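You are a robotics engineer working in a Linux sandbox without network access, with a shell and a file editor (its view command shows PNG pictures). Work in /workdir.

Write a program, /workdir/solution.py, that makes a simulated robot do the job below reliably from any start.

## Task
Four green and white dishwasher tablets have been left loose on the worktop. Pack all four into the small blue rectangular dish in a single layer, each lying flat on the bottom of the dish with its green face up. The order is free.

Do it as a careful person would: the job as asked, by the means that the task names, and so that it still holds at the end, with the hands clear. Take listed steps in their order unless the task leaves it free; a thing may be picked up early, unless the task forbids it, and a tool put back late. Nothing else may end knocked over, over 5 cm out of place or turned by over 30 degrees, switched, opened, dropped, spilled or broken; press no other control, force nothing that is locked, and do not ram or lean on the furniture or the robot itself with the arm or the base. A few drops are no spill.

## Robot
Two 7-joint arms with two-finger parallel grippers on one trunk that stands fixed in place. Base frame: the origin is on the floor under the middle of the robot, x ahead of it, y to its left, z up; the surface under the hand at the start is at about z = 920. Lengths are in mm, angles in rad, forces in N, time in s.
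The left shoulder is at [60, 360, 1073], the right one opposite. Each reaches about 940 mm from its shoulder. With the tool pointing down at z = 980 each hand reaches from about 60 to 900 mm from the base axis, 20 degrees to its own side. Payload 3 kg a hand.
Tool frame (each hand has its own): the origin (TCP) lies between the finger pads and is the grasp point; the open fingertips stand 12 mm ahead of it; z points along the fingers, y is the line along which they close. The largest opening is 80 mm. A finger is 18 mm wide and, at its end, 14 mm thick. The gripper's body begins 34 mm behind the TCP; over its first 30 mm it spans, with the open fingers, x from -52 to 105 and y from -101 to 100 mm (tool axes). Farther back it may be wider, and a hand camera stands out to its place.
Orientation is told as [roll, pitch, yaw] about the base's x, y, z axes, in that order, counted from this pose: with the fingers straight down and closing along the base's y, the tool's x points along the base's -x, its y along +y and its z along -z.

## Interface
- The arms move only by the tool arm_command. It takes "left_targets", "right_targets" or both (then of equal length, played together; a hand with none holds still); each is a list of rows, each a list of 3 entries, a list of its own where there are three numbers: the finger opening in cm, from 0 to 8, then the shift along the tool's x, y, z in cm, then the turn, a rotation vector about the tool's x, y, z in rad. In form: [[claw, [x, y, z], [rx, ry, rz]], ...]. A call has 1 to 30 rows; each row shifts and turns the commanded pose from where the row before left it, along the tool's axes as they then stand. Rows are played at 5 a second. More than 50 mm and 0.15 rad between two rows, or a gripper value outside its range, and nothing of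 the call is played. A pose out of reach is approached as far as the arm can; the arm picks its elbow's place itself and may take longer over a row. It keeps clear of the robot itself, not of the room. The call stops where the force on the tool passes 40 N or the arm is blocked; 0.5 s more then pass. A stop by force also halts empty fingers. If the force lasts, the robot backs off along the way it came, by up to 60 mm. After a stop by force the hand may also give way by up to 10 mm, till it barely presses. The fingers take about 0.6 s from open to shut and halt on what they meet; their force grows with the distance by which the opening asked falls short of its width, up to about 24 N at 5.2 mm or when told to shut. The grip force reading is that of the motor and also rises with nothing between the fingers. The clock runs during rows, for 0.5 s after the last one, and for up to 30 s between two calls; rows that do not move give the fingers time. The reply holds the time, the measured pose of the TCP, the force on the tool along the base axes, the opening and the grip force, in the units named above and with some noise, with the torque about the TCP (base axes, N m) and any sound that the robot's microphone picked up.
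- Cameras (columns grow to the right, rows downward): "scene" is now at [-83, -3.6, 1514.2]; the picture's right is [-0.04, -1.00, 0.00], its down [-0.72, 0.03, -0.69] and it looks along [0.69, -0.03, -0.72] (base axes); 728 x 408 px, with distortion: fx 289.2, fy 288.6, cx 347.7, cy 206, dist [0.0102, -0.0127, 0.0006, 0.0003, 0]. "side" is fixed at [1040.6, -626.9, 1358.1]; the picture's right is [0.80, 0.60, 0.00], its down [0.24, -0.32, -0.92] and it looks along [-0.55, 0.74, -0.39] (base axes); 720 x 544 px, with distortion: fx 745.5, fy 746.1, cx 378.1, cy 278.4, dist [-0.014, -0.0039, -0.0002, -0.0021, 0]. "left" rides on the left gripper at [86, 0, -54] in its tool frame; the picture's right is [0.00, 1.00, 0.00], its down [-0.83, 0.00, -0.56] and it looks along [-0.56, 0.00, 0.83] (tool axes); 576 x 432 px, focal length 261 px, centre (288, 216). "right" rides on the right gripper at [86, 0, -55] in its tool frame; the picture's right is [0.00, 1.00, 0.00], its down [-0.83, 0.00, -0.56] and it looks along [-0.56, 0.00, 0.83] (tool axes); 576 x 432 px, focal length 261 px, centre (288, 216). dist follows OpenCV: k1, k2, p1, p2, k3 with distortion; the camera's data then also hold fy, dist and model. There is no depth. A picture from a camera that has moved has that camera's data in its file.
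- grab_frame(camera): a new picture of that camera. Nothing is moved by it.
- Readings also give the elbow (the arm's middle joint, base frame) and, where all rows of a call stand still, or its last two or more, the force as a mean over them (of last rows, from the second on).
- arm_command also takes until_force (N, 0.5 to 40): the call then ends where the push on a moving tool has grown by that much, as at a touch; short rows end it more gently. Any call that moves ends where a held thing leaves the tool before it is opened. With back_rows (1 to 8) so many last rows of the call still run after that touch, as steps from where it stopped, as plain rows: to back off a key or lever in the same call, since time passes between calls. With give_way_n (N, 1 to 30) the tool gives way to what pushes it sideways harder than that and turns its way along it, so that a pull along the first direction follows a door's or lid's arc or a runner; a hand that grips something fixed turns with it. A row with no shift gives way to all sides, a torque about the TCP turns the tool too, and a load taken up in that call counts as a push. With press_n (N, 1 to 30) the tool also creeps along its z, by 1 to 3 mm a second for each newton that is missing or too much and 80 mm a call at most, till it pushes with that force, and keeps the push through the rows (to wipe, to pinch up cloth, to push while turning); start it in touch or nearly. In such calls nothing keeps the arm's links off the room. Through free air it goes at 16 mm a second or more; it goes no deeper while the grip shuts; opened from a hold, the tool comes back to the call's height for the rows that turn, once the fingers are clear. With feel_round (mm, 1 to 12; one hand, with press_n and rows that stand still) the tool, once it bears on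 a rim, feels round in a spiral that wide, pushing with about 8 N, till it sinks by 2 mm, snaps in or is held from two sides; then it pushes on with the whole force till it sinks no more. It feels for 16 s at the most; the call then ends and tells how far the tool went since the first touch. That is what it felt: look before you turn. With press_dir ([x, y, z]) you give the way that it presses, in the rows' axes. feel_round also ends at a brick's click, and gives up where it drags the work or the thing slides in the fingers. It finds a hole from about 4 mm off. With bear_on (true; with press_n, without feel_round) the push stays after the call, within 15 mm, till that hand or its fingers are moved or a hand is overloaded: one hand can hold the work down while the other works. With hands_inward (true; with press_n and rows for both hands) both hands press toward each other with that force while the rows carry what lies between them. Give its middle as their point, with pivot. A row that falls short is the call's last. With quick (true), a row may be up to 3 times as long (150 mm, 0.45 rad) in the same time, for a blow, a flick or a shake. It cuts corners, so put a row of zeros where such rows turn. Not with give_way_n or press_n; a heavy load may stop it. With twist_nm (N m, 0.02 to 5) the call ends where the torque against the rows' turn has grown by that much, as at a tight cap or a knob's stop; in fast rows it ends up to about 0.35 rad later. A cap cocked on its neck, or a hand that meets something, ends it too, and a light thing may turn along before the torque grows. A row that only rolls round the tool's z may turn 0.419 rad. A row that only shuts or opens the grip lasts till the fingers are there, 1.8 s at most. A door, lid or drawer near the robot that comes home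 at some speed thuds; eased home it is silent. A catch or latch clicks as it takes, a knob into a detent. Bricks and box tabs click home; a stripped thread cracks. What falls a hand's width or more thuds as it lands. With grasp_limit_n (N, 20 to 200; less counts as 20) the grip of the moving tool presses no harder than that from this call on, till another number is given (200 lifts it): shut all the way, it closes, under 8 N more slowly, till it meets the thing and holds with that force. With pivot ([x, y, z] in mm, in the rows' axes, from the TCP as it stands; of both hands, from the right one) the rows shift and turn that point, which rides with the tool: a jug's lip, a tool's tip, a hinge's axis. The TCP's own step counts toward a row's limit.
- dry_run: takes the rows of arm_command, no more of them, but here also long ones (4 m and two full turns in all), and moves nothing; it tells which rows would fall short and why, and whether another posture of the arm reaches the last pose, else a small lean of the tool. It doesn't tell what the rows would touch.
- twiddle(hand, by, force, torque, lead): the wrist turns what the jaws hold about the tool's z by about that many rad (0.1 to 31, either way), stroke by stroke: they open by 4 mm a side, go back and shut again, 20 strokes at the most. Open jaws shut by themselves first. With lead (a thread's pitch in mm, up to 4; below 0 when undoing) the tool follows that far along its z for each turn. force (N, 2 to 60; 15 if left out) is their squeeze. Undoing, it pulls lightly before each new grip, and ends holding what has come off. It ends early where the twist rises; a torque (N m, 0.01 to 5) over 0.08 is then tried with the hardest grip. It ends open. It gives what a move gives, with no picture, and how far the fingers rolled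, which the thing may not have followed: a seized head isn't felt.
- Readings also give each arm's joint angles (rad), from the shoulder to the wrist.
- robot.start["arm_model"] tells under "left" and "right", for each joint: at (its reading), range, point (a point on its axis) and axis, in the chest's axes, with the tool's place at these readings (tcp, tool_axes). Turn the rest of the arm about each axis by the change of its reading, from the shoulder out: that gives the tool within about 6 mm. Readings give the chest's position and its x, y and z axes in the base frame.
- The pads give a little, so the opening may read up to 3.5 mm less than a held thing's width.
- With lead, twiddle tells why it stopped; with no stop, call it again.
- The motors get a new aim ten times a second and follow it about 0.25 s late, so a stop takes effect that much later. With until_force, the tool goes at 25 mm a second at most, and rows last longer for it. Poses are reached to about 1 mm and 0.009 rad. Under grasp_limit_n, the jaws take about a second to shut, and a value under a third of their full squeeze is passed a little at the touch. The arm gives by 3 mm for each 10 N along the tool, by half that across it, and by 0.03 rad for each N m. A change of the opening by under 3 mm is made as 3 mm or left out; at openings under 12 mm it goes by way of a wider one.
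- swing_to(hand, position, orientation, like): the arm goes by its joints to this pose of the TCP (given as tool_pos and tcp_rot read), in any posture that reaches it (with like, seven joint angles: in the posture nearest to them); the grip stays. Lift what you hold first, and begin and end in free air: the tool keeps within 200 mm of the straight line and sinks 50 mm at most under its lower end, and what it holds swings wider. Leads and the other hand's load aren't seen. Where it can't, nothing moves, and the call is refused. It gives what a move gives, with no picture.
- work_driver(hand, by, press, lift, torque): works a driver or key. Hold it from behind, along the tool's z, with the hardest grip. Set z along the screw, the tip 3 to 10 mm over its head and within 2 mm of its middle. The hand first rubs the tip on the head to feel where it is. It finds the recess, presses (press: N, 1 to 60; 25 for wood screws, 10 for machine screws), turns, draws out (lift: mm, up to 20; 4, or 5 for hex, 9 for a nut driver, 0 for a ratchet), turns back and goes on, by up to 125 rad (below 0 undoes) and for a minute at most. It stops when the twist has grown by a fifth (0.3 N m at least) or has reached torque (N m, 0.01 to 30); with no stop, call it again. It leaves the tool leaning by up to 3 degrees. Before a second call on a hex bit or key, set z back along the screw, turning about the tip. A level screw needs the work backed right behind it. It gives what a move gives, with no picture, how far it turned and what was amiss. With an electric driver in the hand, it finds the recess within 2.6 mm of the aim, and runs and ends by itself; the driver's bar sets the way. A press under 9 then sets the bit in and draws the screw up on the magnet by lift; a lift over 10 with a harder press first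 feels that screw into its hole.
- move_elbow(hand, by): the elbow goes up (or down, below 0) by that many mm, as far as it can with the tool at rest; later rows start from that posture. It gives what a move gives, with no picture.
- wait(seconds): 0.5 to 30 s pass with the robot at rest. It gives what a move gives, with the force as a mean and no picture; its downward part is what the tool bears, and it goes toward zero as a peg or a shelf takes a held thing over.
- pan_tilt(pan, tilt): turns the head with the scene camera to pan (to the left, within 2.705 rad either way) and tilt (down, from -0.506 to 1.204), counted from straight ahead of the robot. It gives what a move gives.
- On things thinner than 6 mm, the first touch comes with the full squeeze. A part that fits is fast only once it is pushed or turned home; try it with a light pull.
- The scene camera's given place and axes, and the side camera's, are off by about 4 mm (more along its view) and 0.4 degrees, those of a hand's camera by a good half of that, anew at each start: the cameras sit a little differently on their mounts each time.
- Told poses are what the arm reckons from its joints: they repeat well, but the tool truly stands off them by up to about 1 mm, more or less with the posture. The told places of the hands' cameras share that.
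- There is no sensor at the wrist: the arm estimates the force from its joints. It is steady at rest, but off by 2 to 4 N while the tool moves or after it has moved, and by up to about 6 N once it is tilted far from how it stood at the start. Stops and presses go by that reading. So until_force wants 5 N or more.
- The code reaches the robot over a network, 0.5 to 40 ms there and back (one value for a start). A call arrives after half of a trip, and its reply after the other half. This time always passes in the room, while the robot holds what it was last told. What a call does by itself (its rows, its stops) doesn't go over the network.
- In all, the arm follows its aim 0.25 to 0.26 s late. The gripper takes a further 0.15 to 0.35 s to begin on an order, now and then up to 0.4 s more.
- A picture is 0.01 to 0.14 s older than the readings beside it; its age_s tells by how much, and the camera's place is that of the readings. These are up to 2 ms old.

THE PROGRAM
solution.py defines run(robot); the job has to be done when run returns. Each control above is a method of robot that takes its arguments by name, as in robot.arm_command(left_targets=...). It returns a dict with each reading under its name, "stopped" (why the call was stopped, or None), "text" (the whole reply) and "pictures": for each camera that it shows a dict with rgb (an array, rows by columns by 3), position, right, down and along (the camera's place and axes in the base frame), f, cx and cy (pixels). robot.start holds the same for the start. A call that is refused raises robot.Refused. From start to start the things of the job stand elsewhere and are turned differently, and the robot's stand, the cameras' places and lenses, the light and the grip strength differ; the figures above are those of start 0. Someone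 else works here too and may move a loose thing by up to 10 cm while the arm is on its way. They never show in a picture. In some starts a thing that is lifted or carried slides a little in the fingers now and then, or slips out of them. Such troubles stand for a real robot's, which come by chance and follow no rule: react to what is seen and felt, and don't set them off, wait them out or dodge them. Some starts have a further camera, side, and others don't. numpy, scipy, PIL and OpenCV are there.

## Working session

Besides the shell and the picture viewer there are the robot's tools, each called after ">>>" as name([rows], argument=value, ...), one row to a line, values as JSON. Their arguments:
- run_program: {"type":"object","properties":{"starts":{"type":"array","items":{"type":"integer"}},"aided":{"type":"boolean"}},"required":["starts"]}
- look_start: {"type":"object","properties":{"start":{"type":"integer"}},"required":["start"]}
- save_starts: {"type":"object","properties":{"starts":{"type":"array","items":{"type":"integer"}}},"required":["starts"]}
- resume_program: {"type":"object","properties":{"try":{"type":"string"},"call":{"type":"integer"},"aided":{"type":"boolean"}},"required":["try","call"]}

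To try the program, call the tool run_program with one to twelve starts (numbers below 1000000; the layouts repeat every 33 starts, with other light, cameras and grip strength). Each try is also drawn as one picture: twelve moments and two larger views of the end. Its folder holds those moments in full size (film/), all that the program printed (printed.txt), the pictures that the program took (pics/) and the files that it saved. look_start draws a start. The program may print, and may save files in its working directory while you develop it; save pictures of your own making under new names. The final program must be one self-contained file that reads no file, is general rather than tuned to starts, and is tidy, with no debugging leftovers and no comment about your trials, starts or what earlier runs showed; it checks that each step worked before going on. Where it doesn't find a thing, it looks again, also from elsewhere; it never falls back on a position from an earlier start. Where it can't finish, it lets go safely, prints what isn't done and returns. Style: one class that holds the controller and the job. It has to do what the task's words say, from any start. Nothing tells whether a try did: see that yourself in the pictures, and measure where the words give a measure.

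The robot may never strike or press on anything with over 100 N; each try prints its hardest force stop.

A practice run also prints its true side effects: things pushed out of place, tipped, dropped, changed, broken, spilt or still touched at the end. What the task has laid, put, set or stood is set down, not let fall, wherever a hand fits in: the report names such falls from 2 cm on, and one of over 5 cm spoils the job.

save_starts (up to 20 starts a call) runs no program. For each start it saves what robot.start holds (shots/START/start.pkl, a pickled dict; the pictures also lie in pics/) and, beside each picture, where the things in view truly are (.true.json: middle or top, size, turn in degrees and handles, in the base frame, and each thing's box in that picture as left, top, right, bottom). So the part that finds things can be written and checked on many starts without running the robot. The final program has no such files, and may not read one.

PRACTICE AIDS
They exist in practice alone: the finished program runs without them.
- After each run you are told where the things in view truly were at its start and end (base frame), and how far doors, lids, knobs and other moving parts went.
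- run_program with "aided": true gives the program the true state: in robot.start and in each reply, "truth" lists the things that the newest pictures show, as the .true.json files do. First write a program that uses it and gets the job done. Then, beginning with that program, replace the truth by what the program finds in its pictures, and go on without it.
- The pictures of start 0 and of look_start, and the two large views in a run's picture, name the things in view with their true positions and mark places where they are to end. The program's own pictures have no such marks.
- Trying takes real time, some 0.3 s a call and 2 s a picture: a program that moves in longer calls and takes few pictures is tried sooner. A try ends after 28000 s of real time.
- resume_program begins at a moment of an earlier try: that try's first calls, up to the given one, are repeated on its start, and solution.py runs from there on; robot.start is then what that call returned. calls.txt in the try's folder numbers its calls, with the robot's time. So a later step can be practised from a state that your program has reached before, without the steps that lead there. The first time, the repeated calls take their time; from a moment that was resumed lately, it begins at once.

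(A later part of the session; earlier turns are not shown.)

```bash
cd /workdir; wc -l dev/main.py; cat dev/main.py | sed -n 1,420p
```

```text
1089 dev/main.py
"""Pack four dishwasher tablets flat, green face up and in one layer into the blue dish.

Lengths are in mm, angles in rad, all in the base frame unless told otherwise.
A hand pose is (x, y, z, yaw, pitch): the camera looks along the heading `yaw`, the fingers
close across it, and `pitch` leans them forward about their closing line.
A place of the dish or of a tablet is (x, y, yaw), with `yaw` along its long side.
"""
from itertools import product
from types import SimpleNamespace as Record

import cv2
import numpy as np
from scipy import ndimage
from scipy.optimize import least_squares
from scipy.spatial.transform import Rotation

# The things of the job.
COUNT = 4
WORKTOP = 920.0
LENGTH, WIDTH, THICKNESS = 35.0, 25.0, 13.0
DISH_OUTSIDE = (65.0, 45.0, 14.5)  # half length, half width, corner radius
DISH_INSIDE = (62.0, 42.0, 11.5)
DISH_FLOOR, DISH_RIM = WORKTOP + 4.0, WORKTOP + 28.0

# The robot.
SIDE = {"left": 1, "right": -1}
CAMERA = np.array([86.0, 0.0, -54.5])
MAX_STRETCH = 706.0  # shoulder to wrist, a little short of a straight arm
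YAW_RANGE = (-3.3, 1.75)  # of the left hand, counted from the line away from its shoulder
PITCHES = (0.0, 0.21, -0.21, 0.42, -0.42)
TIP_GAP = 2.5  # fingertips above the underside of a held tablet
RELEASE_GAP = 2.0  # between pad and tablet on letting go
HOVER = 45.0
GUARD_FORCE = 8.0

# The map of what stands on the worktop.
CELL, LEVEL = 2.0, 4.0
MAP_ORIGIN = np.array([280.0, -500.0, WORKTOP])
MAP_SHAPE = (36, 500, 400)  # levels, y, x
FAR = 40.0  # clearances are not told apart beyond this

# Margins.
MIN_CLEARANCE = 5.0
GOOD_MARGIN, MIN_MARGIN = 3.5, 1.0
DISH_SHIFT, DISH_TURN = 38.0, 0.3
MAX_STEPS = 40


def rotation(yaw, pitch=0.0):
    """The tool's axes as columns."""
    cy, sy, cp, sp = np.cos(yaw), np.sin(yaw), np.cos(pitch), np.sin(pitch)
    return np.array([[-cy * cp, -sy, cy * sp], [-sy * cp, cy, sy * sp], [-sp, 0.0, -cp]])


def heading(yaw):
    return np.array([np.cos(yaw), np.sin(yaw)])


def to_world(place, points):
    """Points given in the frame of a place (x, y, yaw); a third column is left as it is."""
    points = np.array(points, float)
    c, s = heading(place[2])
    points[..., :2] = points[..., :2] @ [[c, s], [-s, c]] + place[:2]
    return points


def to_local(place, points):
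    c, s = heading(place[2])
    return (np.asarray(points)[..., :2] - place[:2]) @ [[c, -s], [s, c]]


def half_turn(angle):
    """The smallest turn that looks the same on a rectangle."""
    return (angle + np.pi / 2) % np.pi - np.pi / 2


def place_gap(a, b, radius):
    """How far a thing of that radius is moved from one place to the other."""
    return np.hypot(*(a[:2] - b[:2])) + radius * abs(half_turn(a[2] - b[2]))


def ring(half_length, half_width, radius, z, count=5):
    """Points round a rectangle with rounded corners."""
    angle = np.linspace(0, np.pi / 2, count)
    arc = [half_length - radius, half_width - radius] + radius * heading(angle).T
    loop = np.vstack([arc, arc[::-1] * [-1, 1], -arc, arc[::-1] * [1, -1]])
    return np.c_[loop, np.full(len(loop), z)]


def ring_distance(points, half_length, half_width, radius):
    """Signed distance to a rectangle with rounded corners, negative inside."""
    a = np.abs(points[..., 0]) - half_length + radius
    b = np.abs(points[..., 1]) - half_width + radius
    return np.hypot(np.maximum(a, 0), np.maximum(b, 0)) + np.minimum(np.maximum(a, b), 0) - radius


def hull_distance(points, corners):
    """Signed distance to the convex hull of the corners, negative inside."""
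    hull = corners[cv2.convexHull(corners.astype(np.float32), returnPoints=False)[:, 0]]
    edges = np.roll(hull, -1, 0) - hull
    normals = edges[:, ::-1] * [1, -1] / np.linalg.norm(edges, axis=1)[:, None]
    return (points @ normals.T - (hull * normals).sum(1)).max(1)


def box_edges(low, high, step=10.0):
    """Points along the edges of a box."""
    low, high = np.minimum(low, high), np.maximum(low, high)
    axes = [np.linspace(a, b, int(np.ceil((b - a) / step)) + 1) for a, b in zip(low, high)]
    points = np.stack(np.meshgrid(*axes), -1).reshape(-1, 3)
    return points[((points == low) | (points == high)).sum(1) >= 2]


def box_gap(a, b):
    """Gap between rectangles (x, y, cos, sin, half length, half width); arrays broadcast."""
    dx, dy = b[0] - a[0], b[1] - a[1]
    c, s = np.abs(a[2] * b[2] + a[3] * b[3]), np.abs(a[2] * b[3] - a[3] * b[2])
    gaps = []
    for p, q in ((a, b), (b, a)):
        gaps.append(np.abs(dx * p[2] + dy * p[3]) - p[4] - q[4] * c - q[5] * s)
        gaps.append(np.abs(dy * p[2] - dx * p[3]) - p[5] - q[4] * s - q[5] * c)
    return np.maximum(np.maximum(gaps[0], gaps[1]), np.maximum(gaps[2], gaps[3]))


def risk(margin, scale=1.5):
    """A cost that is 1 at a touch and falls off quickly with the margin."""
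    ratio = margin / scale
    return np.exp(-np.clip(ratio, 0, 30)) - np.minimum(ratio, 0)


DISH_SHAPE = np.vstack([ring(*DISH_OUTSIDE, DISH_RIM - 0.7), ring(*DISH_OUTSIDE, WORKTOP + 2)])
GREEN_SHAPE = np.vstack([ring(16.3, 11.3, 1.8, 13.0, 3), ring(17.2, 12.2, 2.7, 12.1, 3),
                         ring(17.2, 12.2, 2.7, 10.3, 3)])
BODY = np.vstack([
    box_edges((-20, -101, -34), (20, 101, -35), 12), box_edges((-28, -103, -64), (28, 103, -65), 25),
    box_edges((-52, -17, -45), (-30, 17, -80), 18),
    CAMERA + box_edges((-13, -13, 0), (13, 13, -26), 13) @ [[0, 1, 0], [-0.83, 0, -0.56], [-0.56, 0, 0.83]]])


class TabletPacker:
    """Finds the dish and the tablets with the hand cameras, and packs one tablet after another."""

    def __init__(self, robot):
        self.robot = robot
        self.readings = robot.start
        self.aim = {hand: self.measured(hand) for hand in SIDE}
        self.pose = {hand: np.r_[self.aim[hand][0], robot.start[hand + "_tcp_rot"][2], 0.0] for hand in SIDE}
        self.opening = {hand: 80.0 for hand in SIDE}
        self.mount = {hand: np.zeros(6) for hand in SIDE}
        self.held = None
        self.dish = None
        self.dish_home = None
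        self.tablets = []
        self.front_edge = self.find_front_edge(robot.start["pictures"]["scene"])
        self.seen = np.zeros(MAP_SHAPE, bool)
        self.free = np.zeros(MAP_SHAPE, bool)
        self.distances = None
        self.random = np.random.default_rng(0)

    # ------------------------------------------------------------------ moving

    def measured(self, hand):
        turn = Rotation.from_euler("xyz", self.readings[hand + "_tcp_rot"]).as_matrix()
        return np.array(self.readings[hand + "_tool_pos"], float), turn @ rotation(0.0)

    def move(self, hand, *goals, opening=None, step=35.0, **options):
        """Goes straight from pose to pose. True if the last one was reached without a stop."""
        if opening is not None:
            self.opening[hand] = opening
        poses = [self.pose[hand]]
        for goal in goals:
            way = goal - poses[-1]
            count = int(np.ceil(max(np.linalg.norm(way[:3]) / step, np.linalg.norm(way[3:]) / 0.13) - 1e-6))
            if count > 0:
                poses += list(np.linspace(poses[-1], goal, count + 1)[1:]) + [goal]
        poses = poses[1:] or poses
        for first in range(0, len(poses), 30):
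            if not self.play(hand, poses[first:first + 30], options):
                return False
        return True

    def play(self, hand, poses, options):
        """Sends poses as rows, and keeps track of the pose that the arm is aiming at."""
        position, axes = self.aim[hand]
        rows = []
        for pose in poses:
            new_axes = rotation(*pose[3:])
            shift = axes.T @ (pose[:3] - position) / 10
            turn = Rotation.from_matrix(axes.T @ new_axes).as_rotvec()
            rows.append([self.opening[hand] / 10, shift.tolist(), turn.tolist()])
            position, axes = pose[:3], new_axes
        self.readings = self.robot.arm_command(**{hand + "_targets": rows}, **options)
        true_position, true_axes = self.measured(hand)
        error = Rotation.from_matrix(axes.T @ true_axes)
        on_track = np.linalg.norm(true_position - position) < 2.5 and error.magnitude() < 0.02
        if on_track and not self.readings["stopped"]:
            drift = Rotation.from_rotvec(0.3 * error.as_rotvec()).as_matrix()
            self.aim[hand] = (position + 0.3 * (true_position - position), axes @ drift)
            self.pose[hand] = poses[-1].copy()
            return True
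        near = min([self.pose[hand], *poses], key=lambda pose: np.linalg.norm(pose[:3] - true_position)
                   + 100 * np.linalg.norm(rotation(*pose[3:]) - true_axes))
        yaw = near[3] + half_turn(np.arctan2(-true_axes[0, 1], true_axes[1, 1]) - near[3])
        self.aim[hand] = (true_position, true_axes)
        self.pose[hand] = np.r_[true_position, yaw, np.arcsin(-true_axes[2, 0])]
        return False

    def grip(self, hand, opening):
        """Moves the fingers alone and tells their opening."""
        self.move(hand, opening=opening)
        return self.readings[hand + "_grip_width"]

    def lower(self, hand, goal):
        """Lines up over the goal and comes down on it, stopping at a touch."""
        above = np.r_[goal[:2], self.pose[hand][2], goal[3:]]
        return self.move(hand, above) and self.move(hand, goal, step=5.0, until_force=GUARD_FORCE)

    def rise(self, hand, by):
        return self.move(hand, self.pose[hand] + [0, 0, by, 0, 0], step=20.0)

    def travel(self, hand, goal, opening=None):
        """Takes the hand to a pose by a clear way, with the other hand out of the way."""
        for other in SIDE:
            if other != hand:
                self.park(other)
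        return self.move(hand, *self.route(hand, goal), opening=opening, step=25.0 if self.held else 40.0)

    def park(self, hand):
        goal = np.array([400.0, SIDE[hand] * 400.0, WORKTOP + 200, 0.0, 0.0])
        if np.linalg.norm(self.pose[hand] - goal) > 1:
            self.move(hand, *self.route(hand, goal), step=45.0)

    # ------------------------------------------------------------------ reach and clearance

    @staticmethod
    def stretch(hand, position, axes):
        """Distance from the shoulder to the wrist."""
        offset = position - 207 * axes[:, 2] - [60.0, SIDE[hand] * 360.0, 1073.0]
        along = offset @ axes[:, 2]
        return np.hypot(along, np.sqrt((offset ** 2).sum(-1) - along ** 2) - 88)

    @staticmethod
    def wrist_yaw(hand, position, yaw):
        """The yaw, by whole turns within the wrist's range if it can be, and whether it is."""
        outward = np.arctan2(position[..., 1] - SIDE[hand] * 360.0, position[..., 0] - 60.0)
        twist = (SIDE[hand] * (yaw - outward) - YAW_RANGE[0]) % (2 * np.pi) + YAW_RANGE[0]
        return outward + SIDE[hand] * twist, twist <= YAW_RANGE[1]

    def reaches(self, hand, position, yaw, pitch):
        """Whether the hand gets to that pose and to the one that hovers over it."""
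        stretch = self.stretch(hand, position + [0, 0, HOVER], rotation(yaw, pitch))
        return (stretch < MAX_STRETCH) & self.wrist_yaw(hand, position, yaw)[1]

    @staticmethod
    def fingers(opening):
        """Points on both fingers in the tool frame."""
        inner = opening / 2
        finger = np.vstack([box_edges((-9, inner, 12), (9, inner + 14, 11), 9),
                            box_edges((-9, inner, -9), (9, inner + 18, -10), 18),
                            box_edges((-11, inner, -26), (11, inner + 27, -34), 27)])
        return np.vstack([finger, finger * [1, -1, 1]])

    @staticmethod
    def grip_offset(pitch, yaw):
        """From the middle of a tablet's underside to the TCP that holds it."""
        depth = 12 * np.cos(pitch) + 9 * abs(np.sin(pitch))
        return np.r_[-7 * np.sin(pitch) * heading(yaw), TIP_GAP + depth]

    def clearance(self, points, dish=None, tablets=()):
        """Least distance of points (..., n, 3) from the mapped things, the dish and the tablets."""
        if self.distances is None:
            self.distances = self.map_distances()
        index = np.rint((points - MAP_ORIGIN) / [CELL, CELL, LEVEL]).astype(np.int32)
        z, y, x = (np.clip(index[..., 2 - k], 0, MAP_SHAPE[k] - 1) for k in range(3))
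        gaps = np.where(index[..., 2] < MAP_SHAPE[0], self.distances[z, y, x], FAR)
        low = points[..., 2] < DISH_RIM + 20
        near, nearest = points[low], gaps[low]
        if dish is not None:
            local = to_local(dish, near)
            beside = np.maximum(ring_distance(local, *DISH_OUTSIDE), -ring_distance(local, *DISH_INSIDE))
            nearest = np.minimum(nearest, np.hypot(np.maximum(beside, 0), np.maximum(near[:, 2] - DISH_RIM, 0)))
        for tablet in tablets:
            beside = ring_distance(to_local(tablet.place, near), LENGTH / 2, WIDTH / 2, 0)
            above = near[:, 2] - tablet.base - THICKNESS
            nearest = np.minimum(nearest, np.hypot(np.maximum(beside, 0), np.maximum(above, 0)))
        gaps[low] = nearest
        return gaps.min(-1)

    def route(self, hand, goal):
        """The lowest and shortest clear way to a pose, or else the clearest one."""
        shape = [BODY, self.fingers(self.opening[hand])]
        if self.held and self.held.hand == hand:
            shape.append(self.held.corners)
        shape = np.vstack(shape)
        known = {}

        def leg(a, b):
            key = (a.tobytes(), b.tobytes())
            if key not in known:
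                count = int(np.linalg.norm(b[:3] - a[:3]) / 8 + np.linalg.norm(b[3:] - a[3:]) / 0.07) + 2
                poses = [(pose[:3], rotation(*pose[3:])) for pose in np.linspace(a, b, count)]
                excess = max(self.stretch(hand, *pose) for pose in poses) - MAX_STRETCH - 6
                points = np.array([position + shape @ axes.T for position, axes in poses])
                known[key] = -excess if excess > 0 else self.clearance(points, self.dish, self.tablets).min()
            return known[key]

        start = self.pose[hand]
        detours = [np.zeros(5)] + [np.r_[length * heading(angle), 0, 0, 0]
                                   for length in (60, 130) for angle in (np.pi, 2.4, -2.4)]
        wanted = min(MIN_CLEARANCE + 3, leg(goal, goal) - 1)
        best = (-np.inf, None)
        for level in DISH_RIM + np.array([24, 33, 45, 60, 80, 105, 130]):
            up, over = (np.r_[pose[:2], max(pose[2], level), pose[3:]] for pose in (start, goal))
            ways = [[up, up + a, over + b, over, goal] for a, b in product(detours, detours)]
            ways.sort(key=lambda way: np.linalg.norm(np.diff(way, axis=0)[:, :3], axis=1).sum())
            needed = min(wanted, max(leg(up, up) - 1, 1))
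            for way in ways:
                gap = min(leg(a, b) for a, b in zip(way, way[1:]))
                if gap >= needed:
                    return way
                if gap > best[0]:
                    best = (gap, way)
        return best[1]

    # ------------------------------------------------------------------ pictures

    @staticmethod
    def wood_mask(rgb):
        """Pixels of the worktop's colour, judged against the typical brown of the picture."""
        red, green, blue = np.moveaxis(np.log(rgb + 4), 2, 0)
        warm, yellow = red - green, green - blue
        brown = (warm > 0.05) & (warm < 0.45) & (yellow > 0.15) & (yellow < 0.7)
        if brown.mean() < 0.03:
            return np.zeros(brown.shape, np.uint8)
        warm, yellow, light = (value - np.median(value[brown]) for value in (warm, yellow, green))
        paler = np.where(light > 0, 0.19, 0.12)
        wood = (np.abs(warm - 0.3 * yellow) < 0.11) & (yellow > -paler) & (yellow < 0.3) & (light > -1.3)
        return cv2.morphologyEx(wood.astype(np.uint8), cv2.MORPH_CLOSE, np.ones((3, 3)))

    def find_front_edge(self, picture):
        """The x of the worktop's front edge, from the head camera."""
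        wood = self.wood_mask(cv2.GaussianBlur(picture["rgb"].astype(np.float32), (0, 0), 1.0))
        rows, columns = np.nonzero(cv2.morphologyEx(wood, cv2.MORPH_OPEN, np.ones((5, 5))))
        rays = (picture["along"] + np.outer((columns - picture["cx"]) / picture["f"], picture["right"])
                + np.outer((rows - picture["cy"]) / picture["f"], picture["down"]))
        rays = rays[rays[:, 2] < -0.1]
        spots = picture["position"] + rays * (WORKTOP - picture["position"][2]) / rays[:, 2:]
        counts, edges = np.histogram(spots[np.abs(spots[:, 1]) < 200, 0], np.arange(330.0, 700.0, 10.0))
        return edges[np.argmax(counts > 0.4 * counts.max())]

    def make_view(self, hand, picture):
        rgb = cv2.GaussianBlur(picture["rgb"].astype(np.float32), (0, 0), 0.8)
        red, green, blue = np.moveaxis(rgb, 2, 0)
        bright = rgb.max(2) + 15
        view = Record(hand=hand, picture=picture, tool=self.measured(hand), wood=self.wood_mask(rgb),
                      opening=self.readings[hand + "_grip_width"],
                      green=(np.minimum(green - red, 3 * (green - blue)) > 0.13 * bright).astype(np.uint8),
                      blue=(np.minimum(blue - red, 4 * (blue - green) + 0.12 * bright) > 0.13 * bright).astype(np.uint8),
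                      greenness=2 * green - red - blue, blueness=blue - red)
        self.aim_view(view)
        return view

    def camera_matrix(self, view, mount):
        picture = view.picture
        axes = np.array([picture["right"], picture["down"], picture["along"]])
        lens = np.array([[picture["f"], 0, picture["cx"] - 0.5], [0, picture["f"], picture["cy"] - 0.5], [0, 0, 1]])
        turn = Rotation.from_rotvec(mount[3:] / 500).as_matrix()
        return lens @ turn @ np.c_[axes, -axes @ picture["position"] - mount[:3]]

    def aim_view(self, view):
        """Applies the camera's calibration, and masks what the hand itself hides."""
        view.matrix = self.camera_matrix(view, self.mount[view.hand])
        position, axes = view.tool
        view.hidden = np.ones_like(view.wood)
        view.hidden[3:-14, 3:-3] = 0
        for finger in np.split(self.fingers(view.opening), 2):
            view.hidden |= self.silhouette(view, position + finger @ axes.T, 6)
        if self.held and self.held.hand == view.hand:
            view.hidden |= self.silhouette(view, position + self.held.corners @ axes.T, 8)

    @staticmethod
    def project(matrix, points):
        image = points @ matrix[:, :3].T + matrix[:, 3]
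        return image[..., :2] / np.maximum(image[..., 2:], 1.0)

    @staticmethod
    def plane_matrix(view, z):
        """From (x, y, 1) on a level plane to the picture."""
        return np.c_[view.matrix[:, :2], view.matrix[:, 2] * z + view.matrix[:, 3]]

    def unproject(self, view, pixels, z):
        spots = np.c_[pixels, np.ones(len(pixels))] @ np.linalg.inv(self.plane_matrix(view, z)).T
        return spots[:, :2] / np.maximum(spots[:, 2:], 1e-5)

    def silhouette(self, view, points, grow=0):
        mask = np.zeros_like(view.wood)
        hull = cv2.convexHull(np.rint(np.clip(self.project(view.matrix, points), -9e3, 9e3)).astype(np.int32))
        cv2.fillConvexPoly(mask, hull, 1)
        if grow:
            cv2.polylines(mask, [hull], True, 1, 2 * grow)
        return mask

    def blobs(self, view, mask, z, least_area, reach):
        """Patches of a mask that could lie on the worktop near the camera, with their area in mm2."""
        found = []
        for contour in cv2.findContours(mask, cv2.RETR_EXTERNAL, cv2.CHAIN_APPROX_NONE)[0]:
            if cv2.contourArea(contour) < 25:
                continue
            spots = self.unproject(view, contour[:, 0], z)
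            middle = spots.mean(0)
            area = cv2.contourArea(spots.astype(np.float32))
            distance = np.linalg.norm(np.r_[middle, z] - view.picture["position"])
            on_worktop = self.front_edge - 15 < middle[0] < self.front_edge + 520 and abs(middle[1]) < 450
            if on_worktop and area > least_area and distance < reach and np.ptp(spots, axis=0).max() < 230:
                found.append(Record(contour=contour[:, 0], spots=spots, middle=middle, area=area, distance=distance))
        return found

    @staticmethod
    def edge_points(contour, strength, hidden):
        """Points of a contour, moved onto the steepest fall of the colour, without the hidden ones."""
        tangents = (np.roll(contour, -3, 0) - np.roll(contour, 3, 0)).astype(float)
```

View /tmp/a.png

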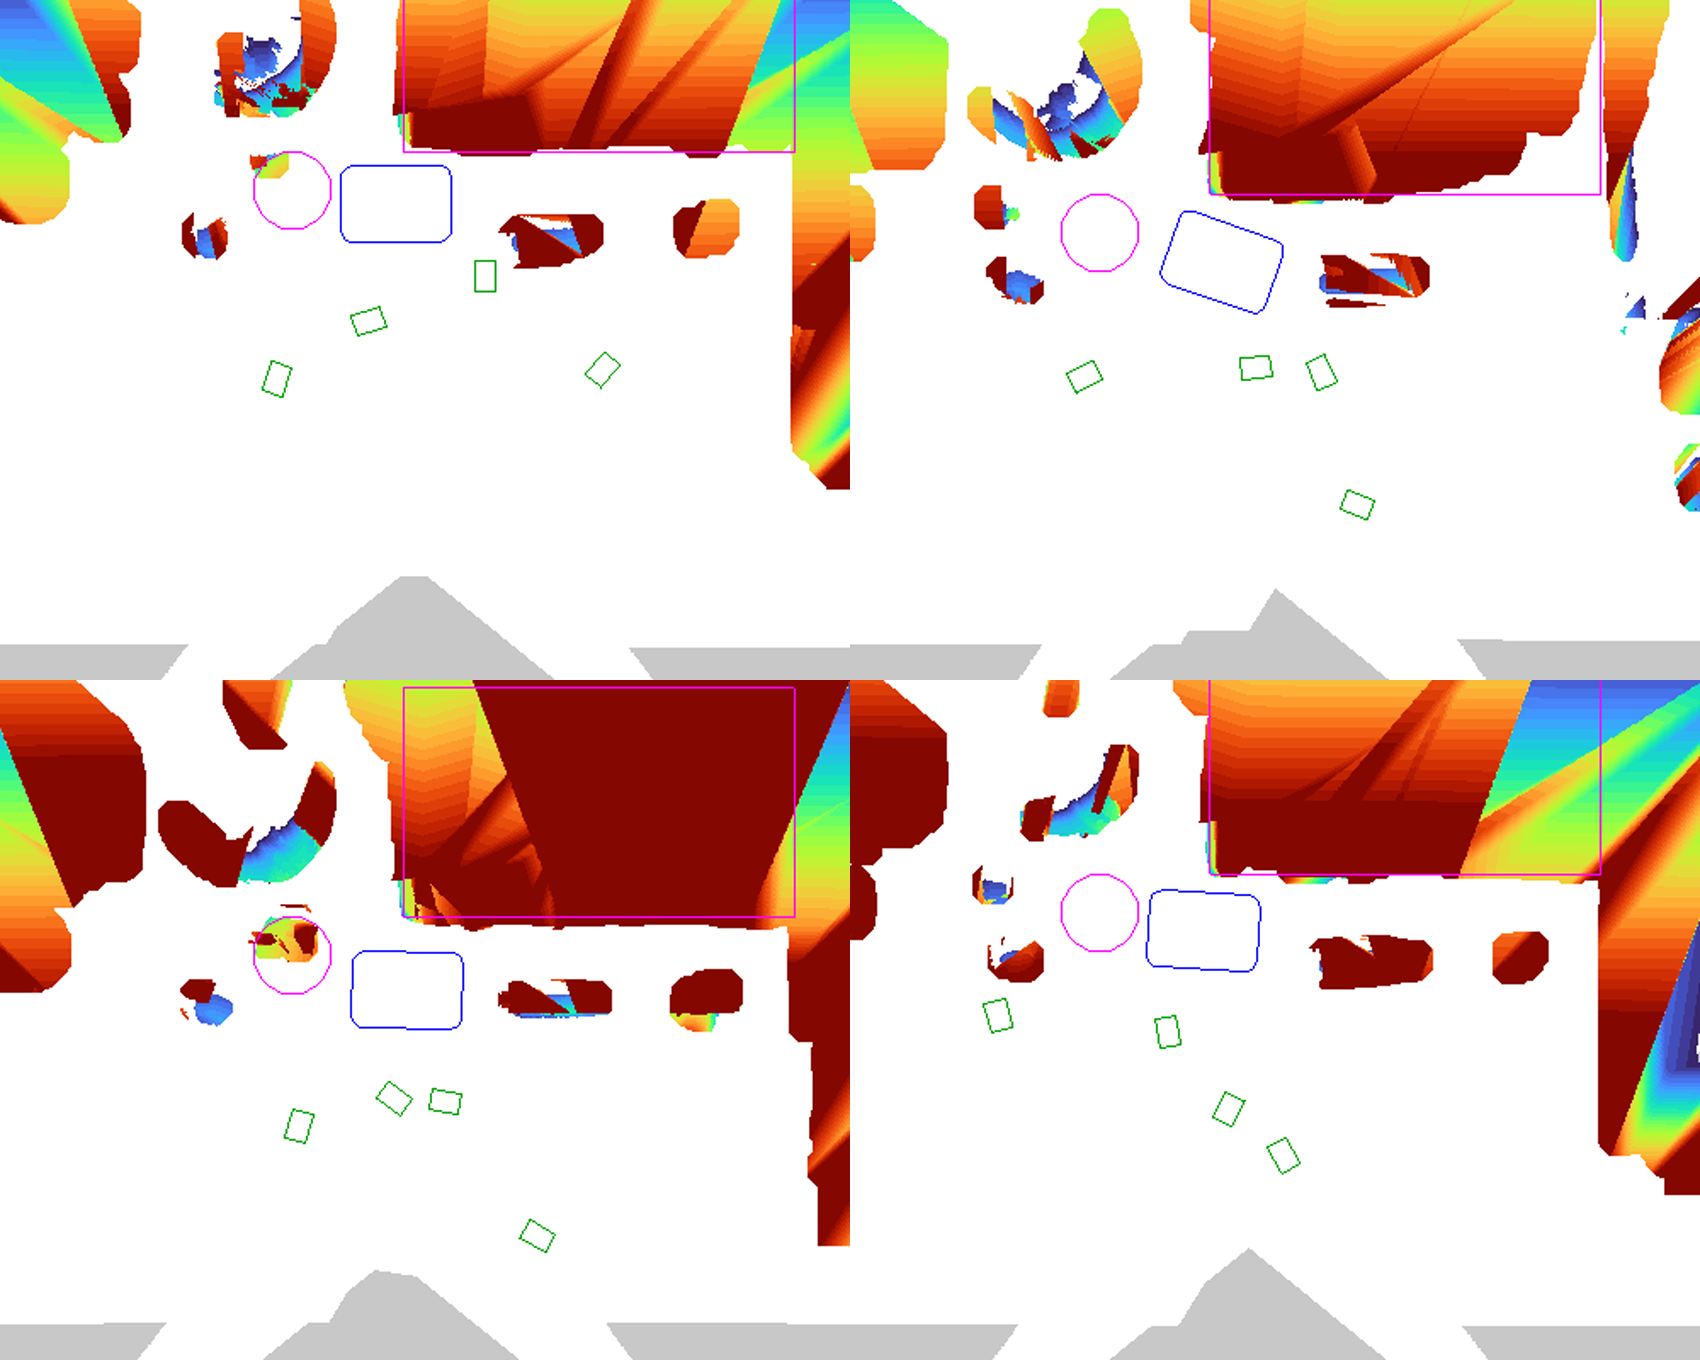

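```bash
cd /workdir; sed -n 420,780p dev/main.py
```

```text
        tangents = (np.roll(contour, -3, 0) - np.roll(contour, 3, 0)).astype(float)
        normals = tangents[:, ::-1] * [-1, 1] / (np.linalg.norm(tangents, axis=1)[:, None] + 1e-9)
        keep = np.flatnonzero(hidden[contour[:, 1], contour[:, 0]] == 0)
        keep = keep[::max(len(keep) // 70, 1)]
        points, normals = contour[keep], normals[keep]
        steps = np.arange(-2.5, 4.6, 0.5)
        across = points[:, None] + steps[:, None] * normals[:, None]
        profile = ndimage.map_coordinates(strength, [across[..., 1], across[..., 0]], order=1, mode="nearest")
        fall = profile[:, :-2] - profile[:, 2:]
        weight = np.maximum(fall - 0.6 * fall.max(1, keepdims=True), 0) + 1e-9
        return points + (weight @ steps[1:-1] / weight.sum(1))[:, None] * normals

    def dish_misfit(self, matrix, points, place):
        """In pixels. The outer wall mirrors the wood, so an outline across it counts for little."""
        corners = self.project(matrix, to_world(place, DISH_SHAPE))
        whole = hull_distance(points, corners)
        rim = np.minimum(hull_distance(points, corners[:len(corners) // 2]), 0)
        return np.maximum(whole, 0) + 0.7 * rim + 0.3 * np.minimum(whole, 0)

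    def tablet_misfit(self, matrix, points, place, base):
        return hull_distance(points, self.project(matrix, to_world(place, GREEN_SHAPE) + [0, 0, base]))

    @staticmethod
    def fit(misfit, seed, scale):
        """A robust fit; `spread` tells how loosely the outline fixes it, in mm."""
        seed, scale = np.asarray(seed, float), np.asarray(scale, float)
        values = np.zeros(len(seed))
        for tolerance in (4.0, 1.0):
            result = least_squares(lambda v: misfit(seed + v * scale), values, loss="cauchy", f_scale=tolerance,
                                   x_scale=3.0, xtol=1e-3, ftol=1e-4, max_nfev=25)
            values = result.x
        firmness = np.linalg.eigvalsh(result.jac.T @ result.jac)[0]
        return Record(values=seed + values * scale, cost=result.cost, errors=np.abs(result.fun),
                      spread=1 / np.sqrt(max(firmness, 1e-6)))

    def find_dish(self, view):
        """The dish's place in this view, or None."""
        blobs = self.blobs(view, view.blue, DISH_RIM - 8, 150, 620)
        main = max(blobs, key=lambda blob: blob.area, default=None)
        if main is None or main.area < 2500:
            return None
        blobs = [blob for blob in blobs if np.hypot(*(blob.middle - main.middle)) < 110]
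        hidden = view.hidden | cv2.dilate(view.green, np.ones((7, 7)))
        points = np.vstack([self.edge_points(blob.contour, view.blueness, hidden) for blob in blobs])
        if len(points) < 25:
            return None
        points = points[hull_distance(points, points) > -3]
        middle, _, angle = cv2.minAreaRect(np.vstack([blob.spots for blob in blobs]).astype(np.float32))
        seeds = [np.r_[middle, np.radians(angle + turn)] for turn in (0, 45, 90, 135)]
        fits = [self.fit(lambda place: self.dish_misfit(view.matrix, points, place), seed, (1, 1, 1 / 60))
                for seed in seeds + ([] if self.dish is None else [self.dish])]
        best = min(fits, key=lambda fit: fit.cost)
        inside = self.silhouette(view, to_world(best.values, DISH_SHAPE)) > view.hidden
        if np.mean(best.errors < 1.5) < 0.6 or best.spread > 1.5 or view.wood[inside].mean() > 0.08:
            return None
        return Record(place=best.values, points=points, spread=best.spread, base=None)

    def base_at(self, spot):
        """The height on which a tablet rests there."""
        inside = self.dish is not None and ring_distance(to_local(self.dish, spot), *DISH_OUTSIDE) < 0
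        return DISH_FLOOR if inside else WORKTOP

    def behind_wall(self, view):
        """Pixels where the dish's near wall hides its inside."""
        if self.dish is None:
            return np.zeros_like(view.wood)
        opening = self.silhouette(view, to_world(self.dish, ring(*DISH_INSIDE, DISH_RIM)))
        whole = self.silhouette(view, to_world(self.dish, DISH_SHAPE))
        return (whole > cv2.erode(opening, np.ones((7, 7)))).astype(np.uint8)

    def seed_tablets(self, view, blob, hidden, z):
        """Rough places of the tablets that fill a green patch, which may show several."""
        size = int(np.ptp(blob.spots, axis=0).max() / 2) + 25
        patch = cv2.drawContours(np.zeros_like(view.wood), [blob.contour], 0, 1, -1) & view.green
        votes = np.where(patch, 1, np.where(hidden, 0, -1)).astype(np.float32)
        corner = blob.middle - size
        matrix = self.plane_matrix(view, z) @ [[1, 0, corner[0]], [0, 1, corner[1]], [0, 0, 1]]
        votes = cv2.warpPerspective(votes, matrix, (2 * size, 2 * size), flags=cv2.WARP_INVERSE_MAP | cv2.INTER_LINEAR)
        cells, stamp_cells = (np.moveaxis(np.mgrid[span, span][::-1], 0, -1) for span in (slice(2 * size), slice(-25, 26)))
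        yaws = np.arange(0, np.pi, np.pi / 20)
        stamps = []
        for yaw in yaws:
            depth = ring_distance(to_local((0, 0, yaw), stamp_cells), LENGTH / 2, WIDTH / 2, 3)
            inside, border = depth < 0, (depth > 1) & (depth < 4)
            stamps.append((inside / inside.sum() - 0.3 * border / border.sum()).astype(np.float32))
        seeds = []
        while len(seeds) < COUNT:
            scores = np.array([cv2.filter2D(votes, -1, stamp, borderType=cv2.BORDER_CONSTANT) for stamp in stamps])
            turn, row, column = np.unravel_index(scores.argmax(), scores.shape)
            if scores.max() < 0.6:
                break
            seeds.append(np.r_[corner + [column, row], yaws[turn]])
            votes[ring_distance(to_local((column, row, yaws[turn]), cells), LENGTH / 2, WIDTH / 2, 0) < 0] = -1
        return seeds

    def find_tablets(self, view):
        """The tablets that lie flat and green side up in this view."""
        hidden = view.hidden | self.behind_wall(view)
        found = []
        for blob in self.blobs(view, view.green, WORKTOP + THICKNESS, 300, 480):
            base = self.base_at(blob.middle)
            points = self.edge_points(blob.contour, view.greenness, hidden)
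            seeds = self.seed_tablets(view, blob, hidden, base + THICKNESS - 1)
            if not seeds or len(points) < 15:
                continue

            def misfits(values):
                return np.array([self.tablet_misfit(view.matrix, points, place, base) for place in values.reshape(-1, 3)])

            starts = [seeds] if len(seeds) > 1 else [seeds, [seeds[0] + [0, 0, np.pi / 2]]]
            best = min((self.fit(lambda values: misfits(values).min(0), np.ravel(start), (1, 1, 1 / 20) * len(start))
                        for start in starts), key=lambda fit: fit.cost)
            owner = misfits(best.values).argmin(0)
            for k, place in enumerate(best.values.reshape(-1, 3)):
                mine = owner == k
                if mine.sum() >= 12 and np.mean(best.errors[mine] < 1.3) > 0.75 and best.spread < 1.5:
                    found.append(Record(place=place, base=base, points=points[mine], spread=best.spread))
        return found

    def calibrate(self, views):
        """Finds how the cameras sit on their mounts, such that all views agree on all things."""
        places, sightings = [], []
        for view in views:
            dish = self.find_dish(view)
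            self.dish = dish.place if dish else self.dish
            for thing in ([dish] if dish else []) + self.find_tablets(view):
                known = [k for k, place in enumerate(places) if place_gap(place, thing.place, 20) < 18]
                sightings.append((view, known[0] if known else len(places), thing))
                places += [] if known else [thing.place]
        hands = list(SIDE)
        pattern = np.zeros((len(sightings), 12 + 3 * len(places)), bool)
        for row, (view, k, _) in zip(pattern, sightings):
            row[6 * hands.index(view.hand):][:6] = row[12 + 3 * k:][:3] = True

        def misfit(values):
            matrices = {id(view): self.camera_matrix(view, values[6 * hands.index(view.hand):][:6]) for view in views}
            errors = [0.8 * values[:12]]
            for view, k, thing in sightings:
                place = places[k] + values[12 + 3 * k:][:3] * [1, 1, 1 / 30]
                errors.append(self.tablet_misfit(matrices[id(view)], thing.points, place, thing.base) if thing.base
                              else self.dish_misfit(matrices[id(view)], thing.points, place))
            return np.concatenate(errors)

        values = np.r_[self.mount["left"], self.mount["right"], np.zeros(3 * len(places))]
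        for tolerance in (4.0, 1.0):
            values = least_squares(misfit, values, loss="soft_l1", f_scale=tolerance, x_scale=2.0, max_nfev=12).x
        self.mount = dict(zip(hands, values[:12].reshape(2, 6)))
        for view in views:
            self.aim_view(view)

    # ------------------------------------------------------------------ what is where

    def snap(self, hand):
        return self.make_view(hand, self.robot.grab_frame(camera=hand)["pictures"][hand])

    def look(self, hand):
        view = self.snap(hand)
        self.absorb(view)
        return view

    def absorb(self, view):
        """Brings the dish, the tablets and the map up to date with a view."""
        view.dish = self.find_dish(view)
        if view.dish:
            self.move_dish(view.dish.place)
            if self.dish_home is None:
                self.dish_home = self.dish
        view.tablets = self.find_tablets(view)
        hidden = view.hidden | self.behind_wall(view)
        kept = []
        for tablet in self.tablets:
            if any(np.hypot(*(new.place - tablet.place)[:2]) < 20 for new in view.tablets):
                continue
            top = self.silhouette(view, to_world(tablet.place, GREEN_SHAPE) + [0, 0, tablet.base])
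            shown = top > hidden
            if shown.sum() < max(0.7 * top.sum(), 150) or view.green[shown].mean() > 0.6:
                kept.append(tablet)
        self.tablets = (view.tablets + kept)[:COUNT - bool(self.held)]
        self.carve(view)

    def move_dish(self, place):
        """Takes a new place of the dish; the tablets in it go along."""
        if self.dish is not None:
            place = np.r_[place[:2], self.dish[2] + half_turn(place[2] - self.dish[2])]
            for tablet in self.packed():
                tablet.place = np.r_[to_world(place, to_local(self.dish, tablet.place)),
                                     tablet.place[2] + place[2] - self.dish[2]]
        self.dish = place

    def packed(self):
        return [tablet for tablet in self.tablets if tablet.base == DISH_FLOOR]

    def loose(self):
        return [tablet for tablet in self.tablets if tablet.base == WORKTOP]

    def carve(self, view):
        """Marks as free the space through which the camera sees the worktop, the dish or a tablet."""
        ground = view.wood.copy()
        if view.dish:
            ground |= self.silhouette(view, to_world(view.dish.place, DISH_SHAPE), 3)
        for tablet in view.tablets:
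            block = np.vstack([ring(20, 15, 3, tablet.base + z, 2) for z in (0, THICKNESS)])
            ground |= self.silhouette(view, to_world(tablet.place, block), 2)
        labels = np.where(view.hidden, 0, 1 + cv2.morphologyEx(ground, cv2.MORPH_OPEN, np.ones((5, 5)))).astype(np.uint8)
        cells = [[CELL, 0, MAP_ORIGIN[0]], [0, CELL, MAP_ORIGIN[1]], [0, 0, 1]]
        for level in range(MAP_SHAPE[0]):
            z = WORKTOP + level * LEVEL
            if z < view.picture["position"][2] - 40:
                layer = cv2.warpPerspective(labels, self.plane_matrix(view, z) @ cells, MAP_SHAPE[:0:-1],
                                            flags=cv2.WARP_INVERSE_MAP | cv2.INTER_NEAREST)
                matrix = self.plane_matrix(view, z) @ cells
                ahead = (matrix[2, 0] * np.arange(MAP_SHAPE[2]) + matrix[2, 2]
                         > -matrix[2, 1] * np.arange(MAP_SHAPE[1])[:, None])
                self.seen[level] |= (layer > 0) & ahead
                self.free[level] |= (layer > 1) & ahead
        self.distances = None

    def map_distances(self):
        """For each cell of the map, how far it is to the nearest thing that stands on the worktop."""
        solid = self.seen & ~self.free
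        solid[:, :, :int((self.front_edge + 45 - MAP_ORIGIN[0]) / CELL)] = False
        footprint = cv2.morphologyEx(solid[:3].all(0).astype(np.uint8), cv2.MORPH_OPEN, np.ones((3, 3)))
        solid &= cv2.distanceTransform(1 - footprint, cv2.DIST_L2, 5) * CELL < 22
        solid = np.logical_or.accumulate(solid[::-1])[::-1]
        flat = [cv2.distanceTransform((~layer).astype(np.uint8), cv2.DIST_L2, 5).clip(max=FAR) * CELL for layer in solid]
        squares = np.square(flat)
        nearest = np.minimum(squares, FAR ** 2)
        for drop in range(1, int(FAR / LEVEL)):
            np.minimum(nearest[drop:], squares[:-drop] + (drop * LEVEL) ** 2, out=nearest[drop:])
        return np.sqrt(nearest)

    def viewpoint(self, hand, camera, yaw, pitch):
        """A pose that brings the camera to that point, or as near as the arm reaches."""
        yaw = SIDE[hand] * yaw
        axes = rotation(yaw, pitch)
        position = camera - axes @ CAMERA
        inward = np.r_[60.0 - position[0], SIDE[hand] * 360.0 - position[1], 0.0]
        while self.stretch(hand, position, axes) > MAX_STRETCH - 4:
            position += 0.005 * inward
        return np.r_[position, yaw, pitch]

    def scout_poses(self):
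        """Poses from which the hands overlook the worktop, the middle first."""
        for ahead, aside in ((130, 60), (60, 270), (260, 200), (-20, 80)):
            for hand in SIDE:
                camera = np.array([self.front_edge + ahead, SIDE[hand] * aside, WORKTOP + 290])
                yield hand, self.viewpoint(hand, camera, 0.0, -0.2)

    def survey(self, views):
        """Looks at the dish and its surroundings with both hands; calibrates and maps from that."""
        scouts = self.scout_poses()
        blobs = [blob for view in views for blob in self.blobs(view, view.blue, DISH_RIM - 8, 4000, 620)]
        while not blobs:
            hand, pose = next(scouts, (None, None))
            if hand is None:
                return
            self.travel(hand, pose, opening=80.0)
            views.append(self.snap(hand))
            blobs = self.blobs(views[-1], views[-1].blue, DISH_RIM - 8, 4000, 620)
        middle = max(blobs, key=lambda blob: blob.area / blob.distance).middle
        for hand in ("right", "left"):
            for ahead, aside, height, yaw, pitch in ((-150, 30, 215, 0.0, 0.0), (0, 90, 230, -1.7, 0.0),
                                                     (60, 50, 260, -3.3, -0.42)):
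                camera = np.r_[middle + [ahead, SIDE[hand] * aside], WORKTOP + height]
                self.travel(hand, self.viewpoint(hand, camera, yaw, pitch), opening=80.0)
                views.append(self.snap(hand))
                dish = self.find_dish(views[-1])
                middle = dish.place[:2] if dish else middle
        self.calibrate(views)
        self.seen[:] = self.free[:] = False
        for view in views:
            self.absorb(view)

    def search(self):
        """Looks over the whole worktop until the dish and all tablets are known."""
        for hand, pose in self.scout_poses():
            if len(self.tablets) == COUNT and self.dish is not None:
                return
            self.travel(hand, pose, opening=80.0)
            self.look(hand)

    # ------------------------------------------------------------------ planning

    def holds(self, spots, base, closing, dish, tablets, pitches=PITCHES):
        """Yields hand, yaw, pitch and cost for the ways to hold tablets that rest at these spots."""
        settled = np.zeros(len(spots), bool)
        for pitch in pitches:
            for yaw in (closing - np.pi / 2, closing + np.pi / 2):
                positions = np.c_[spots, np.full(len(spots), base)] + self.grip_offset(pitch, yaw)
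                reach = {hand: self.reaches(hand, positions, yaw, pitch) & ~settled for hand in SIDE}
                some = reach["left"] | reach["right"]
                if not some.any():
                    continue
                gaps = np.zeros(len(spots))
                gaps[some] = self.clearance(positions[some, None] + BODY @ rotation(yaw, pitch).T, dish, tablets)
                cost = np.where(gaps >= MIN_CLEARANCE, risk(gaps, 3.0) + 0.1 * pitch ** 2, np.inf)
                for hand in SIDE:
                    yield hand, yaw, pitch, np.where(reach[hand], cost, np.inf)
                if len(spots) > 1:
                    settled |= cost < 0.1 * pitch ** 2 + 0.005

    def slot_choices(self, dish, tablets, step, turns):
        """All ways to set one more tablet into the dish, as rows u, v, closing, span, margin, cost."""
        spots = np.array(list(product(np.arange(-48, 49, step), np.arange(-28, 29, step))), float)
        packed = [(*to_local(self.dish, tablet.place), *heading(tablet.place[2] - self.dish[2]), LENGTH / 2, WIDTH / 2)
                  for tablet in self.packed()]
        choices = []
        for closing in np.arange(turns) * np.pi / turns:
            options = []
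            for span in (WIDTH, LENGTH):
                slots = np.c_[spots, np.tile([closing, span], (len(spots), 1))]
                tablet, fingers = self.slot_boxes(slots)
                gaps = [box_gap(other, box) for other in packed for box in (tablet, fingers)]
                for reach, across in ((span / 2, (LENGTH + WIDTH - span) / 2), (span / 2 + RELEASE_GAP + 16.5, 10.0)):
                    corners = to_world((0, 0, closing), list(product((-reach, reach), (-across, across))))
                    gaps.append(-ring_distance(spots[:, None] + corners, *DISH_INSIDE).max(1))
                options.append(np.c_[slots, np.min(gaps, 0), risk(np.array(gaps)).sum(0)])
            fits = np.maximum(options[0][:, 4], options[1][:, 4]) > 0
            hold_cost = np.full(len(spots), np.inf)
            for *_, cost in self.holds(to_world(dish, spots[fits]), DISH_FLOOR, dish[2] + closing, dish, tablets):
                hold_cost[fits] = np.minimum(hold_cost[fits], cost)
            for option in options:
                option[:, 5] += hold_cost
                choices.append(option[(option[:, 4] > 0) & np.isfinite(hold_cost)])
        return np.vstack(choices).astype(np.float32)

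    @staticmethod
    def slot_boxes(slots):
        """The rectangles that a tablet and the fingers on it take up in the dish."""
        u, v, closing, span = slots.T[:4]
        frame = (u, v, np.cos(closing), np.sin(closing))
        return (*frame, span / 2, (LENGTH + WIDTH - span) / 2), (*frame, span / 2 + RELEASE_GAP + 15, 10.0)

    def plan_packing(self, dish, tablets, step=2.0, turns=18, tries=80):
        """Slots for the tablets still to go in, in their order, with the widest margins to be found."""
        choices = self.slot_choices(dish, tablets, step, turns)
        count = COUNT - len(self.packed())
        best = Record(cost=np.inf, margin=-np.inf, slots=None)
        if not len(choices):
            return best
        all_tablets, all_fingers = self.slot_boxes(choices)

        def pair_risks(index):
            """Cost of each choice if it is used before this one, and if after."""
            tablet, fingers = self.slot_boxes(choices[index])
            touch = risk(box_gap(tablet, all_tablets))
            return touch + risk(box_gap(fingers, all_tablets)), touch + risk(box_gap(tablet, all_fingers))

        for _ in range(tries if count > 1 else 1):
            order = self.random.integers(len(choices), size=count)
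            risks = [pair_risks(index) for index in order]
            unchanged = 0
            for k in list(range(count)) * 8:
                index = np.argmin(choices[:, 5] + sum(risks[j][k > j] for j in range(count) if j != k))
                unchanged = unchanged + 1 if index == order[k] else 0
                if unchanged == count:
                    break
                if not unchanged:
                    order[k], risks[k] = index, pair_risks(index)
            boxes = [self.slot_boxes(choices[index]) for index in order]
            gaps = np.array([box_gap(boxes[j][0], box) for k in range(count) for j in range(k) for box in boxes[k]])
```

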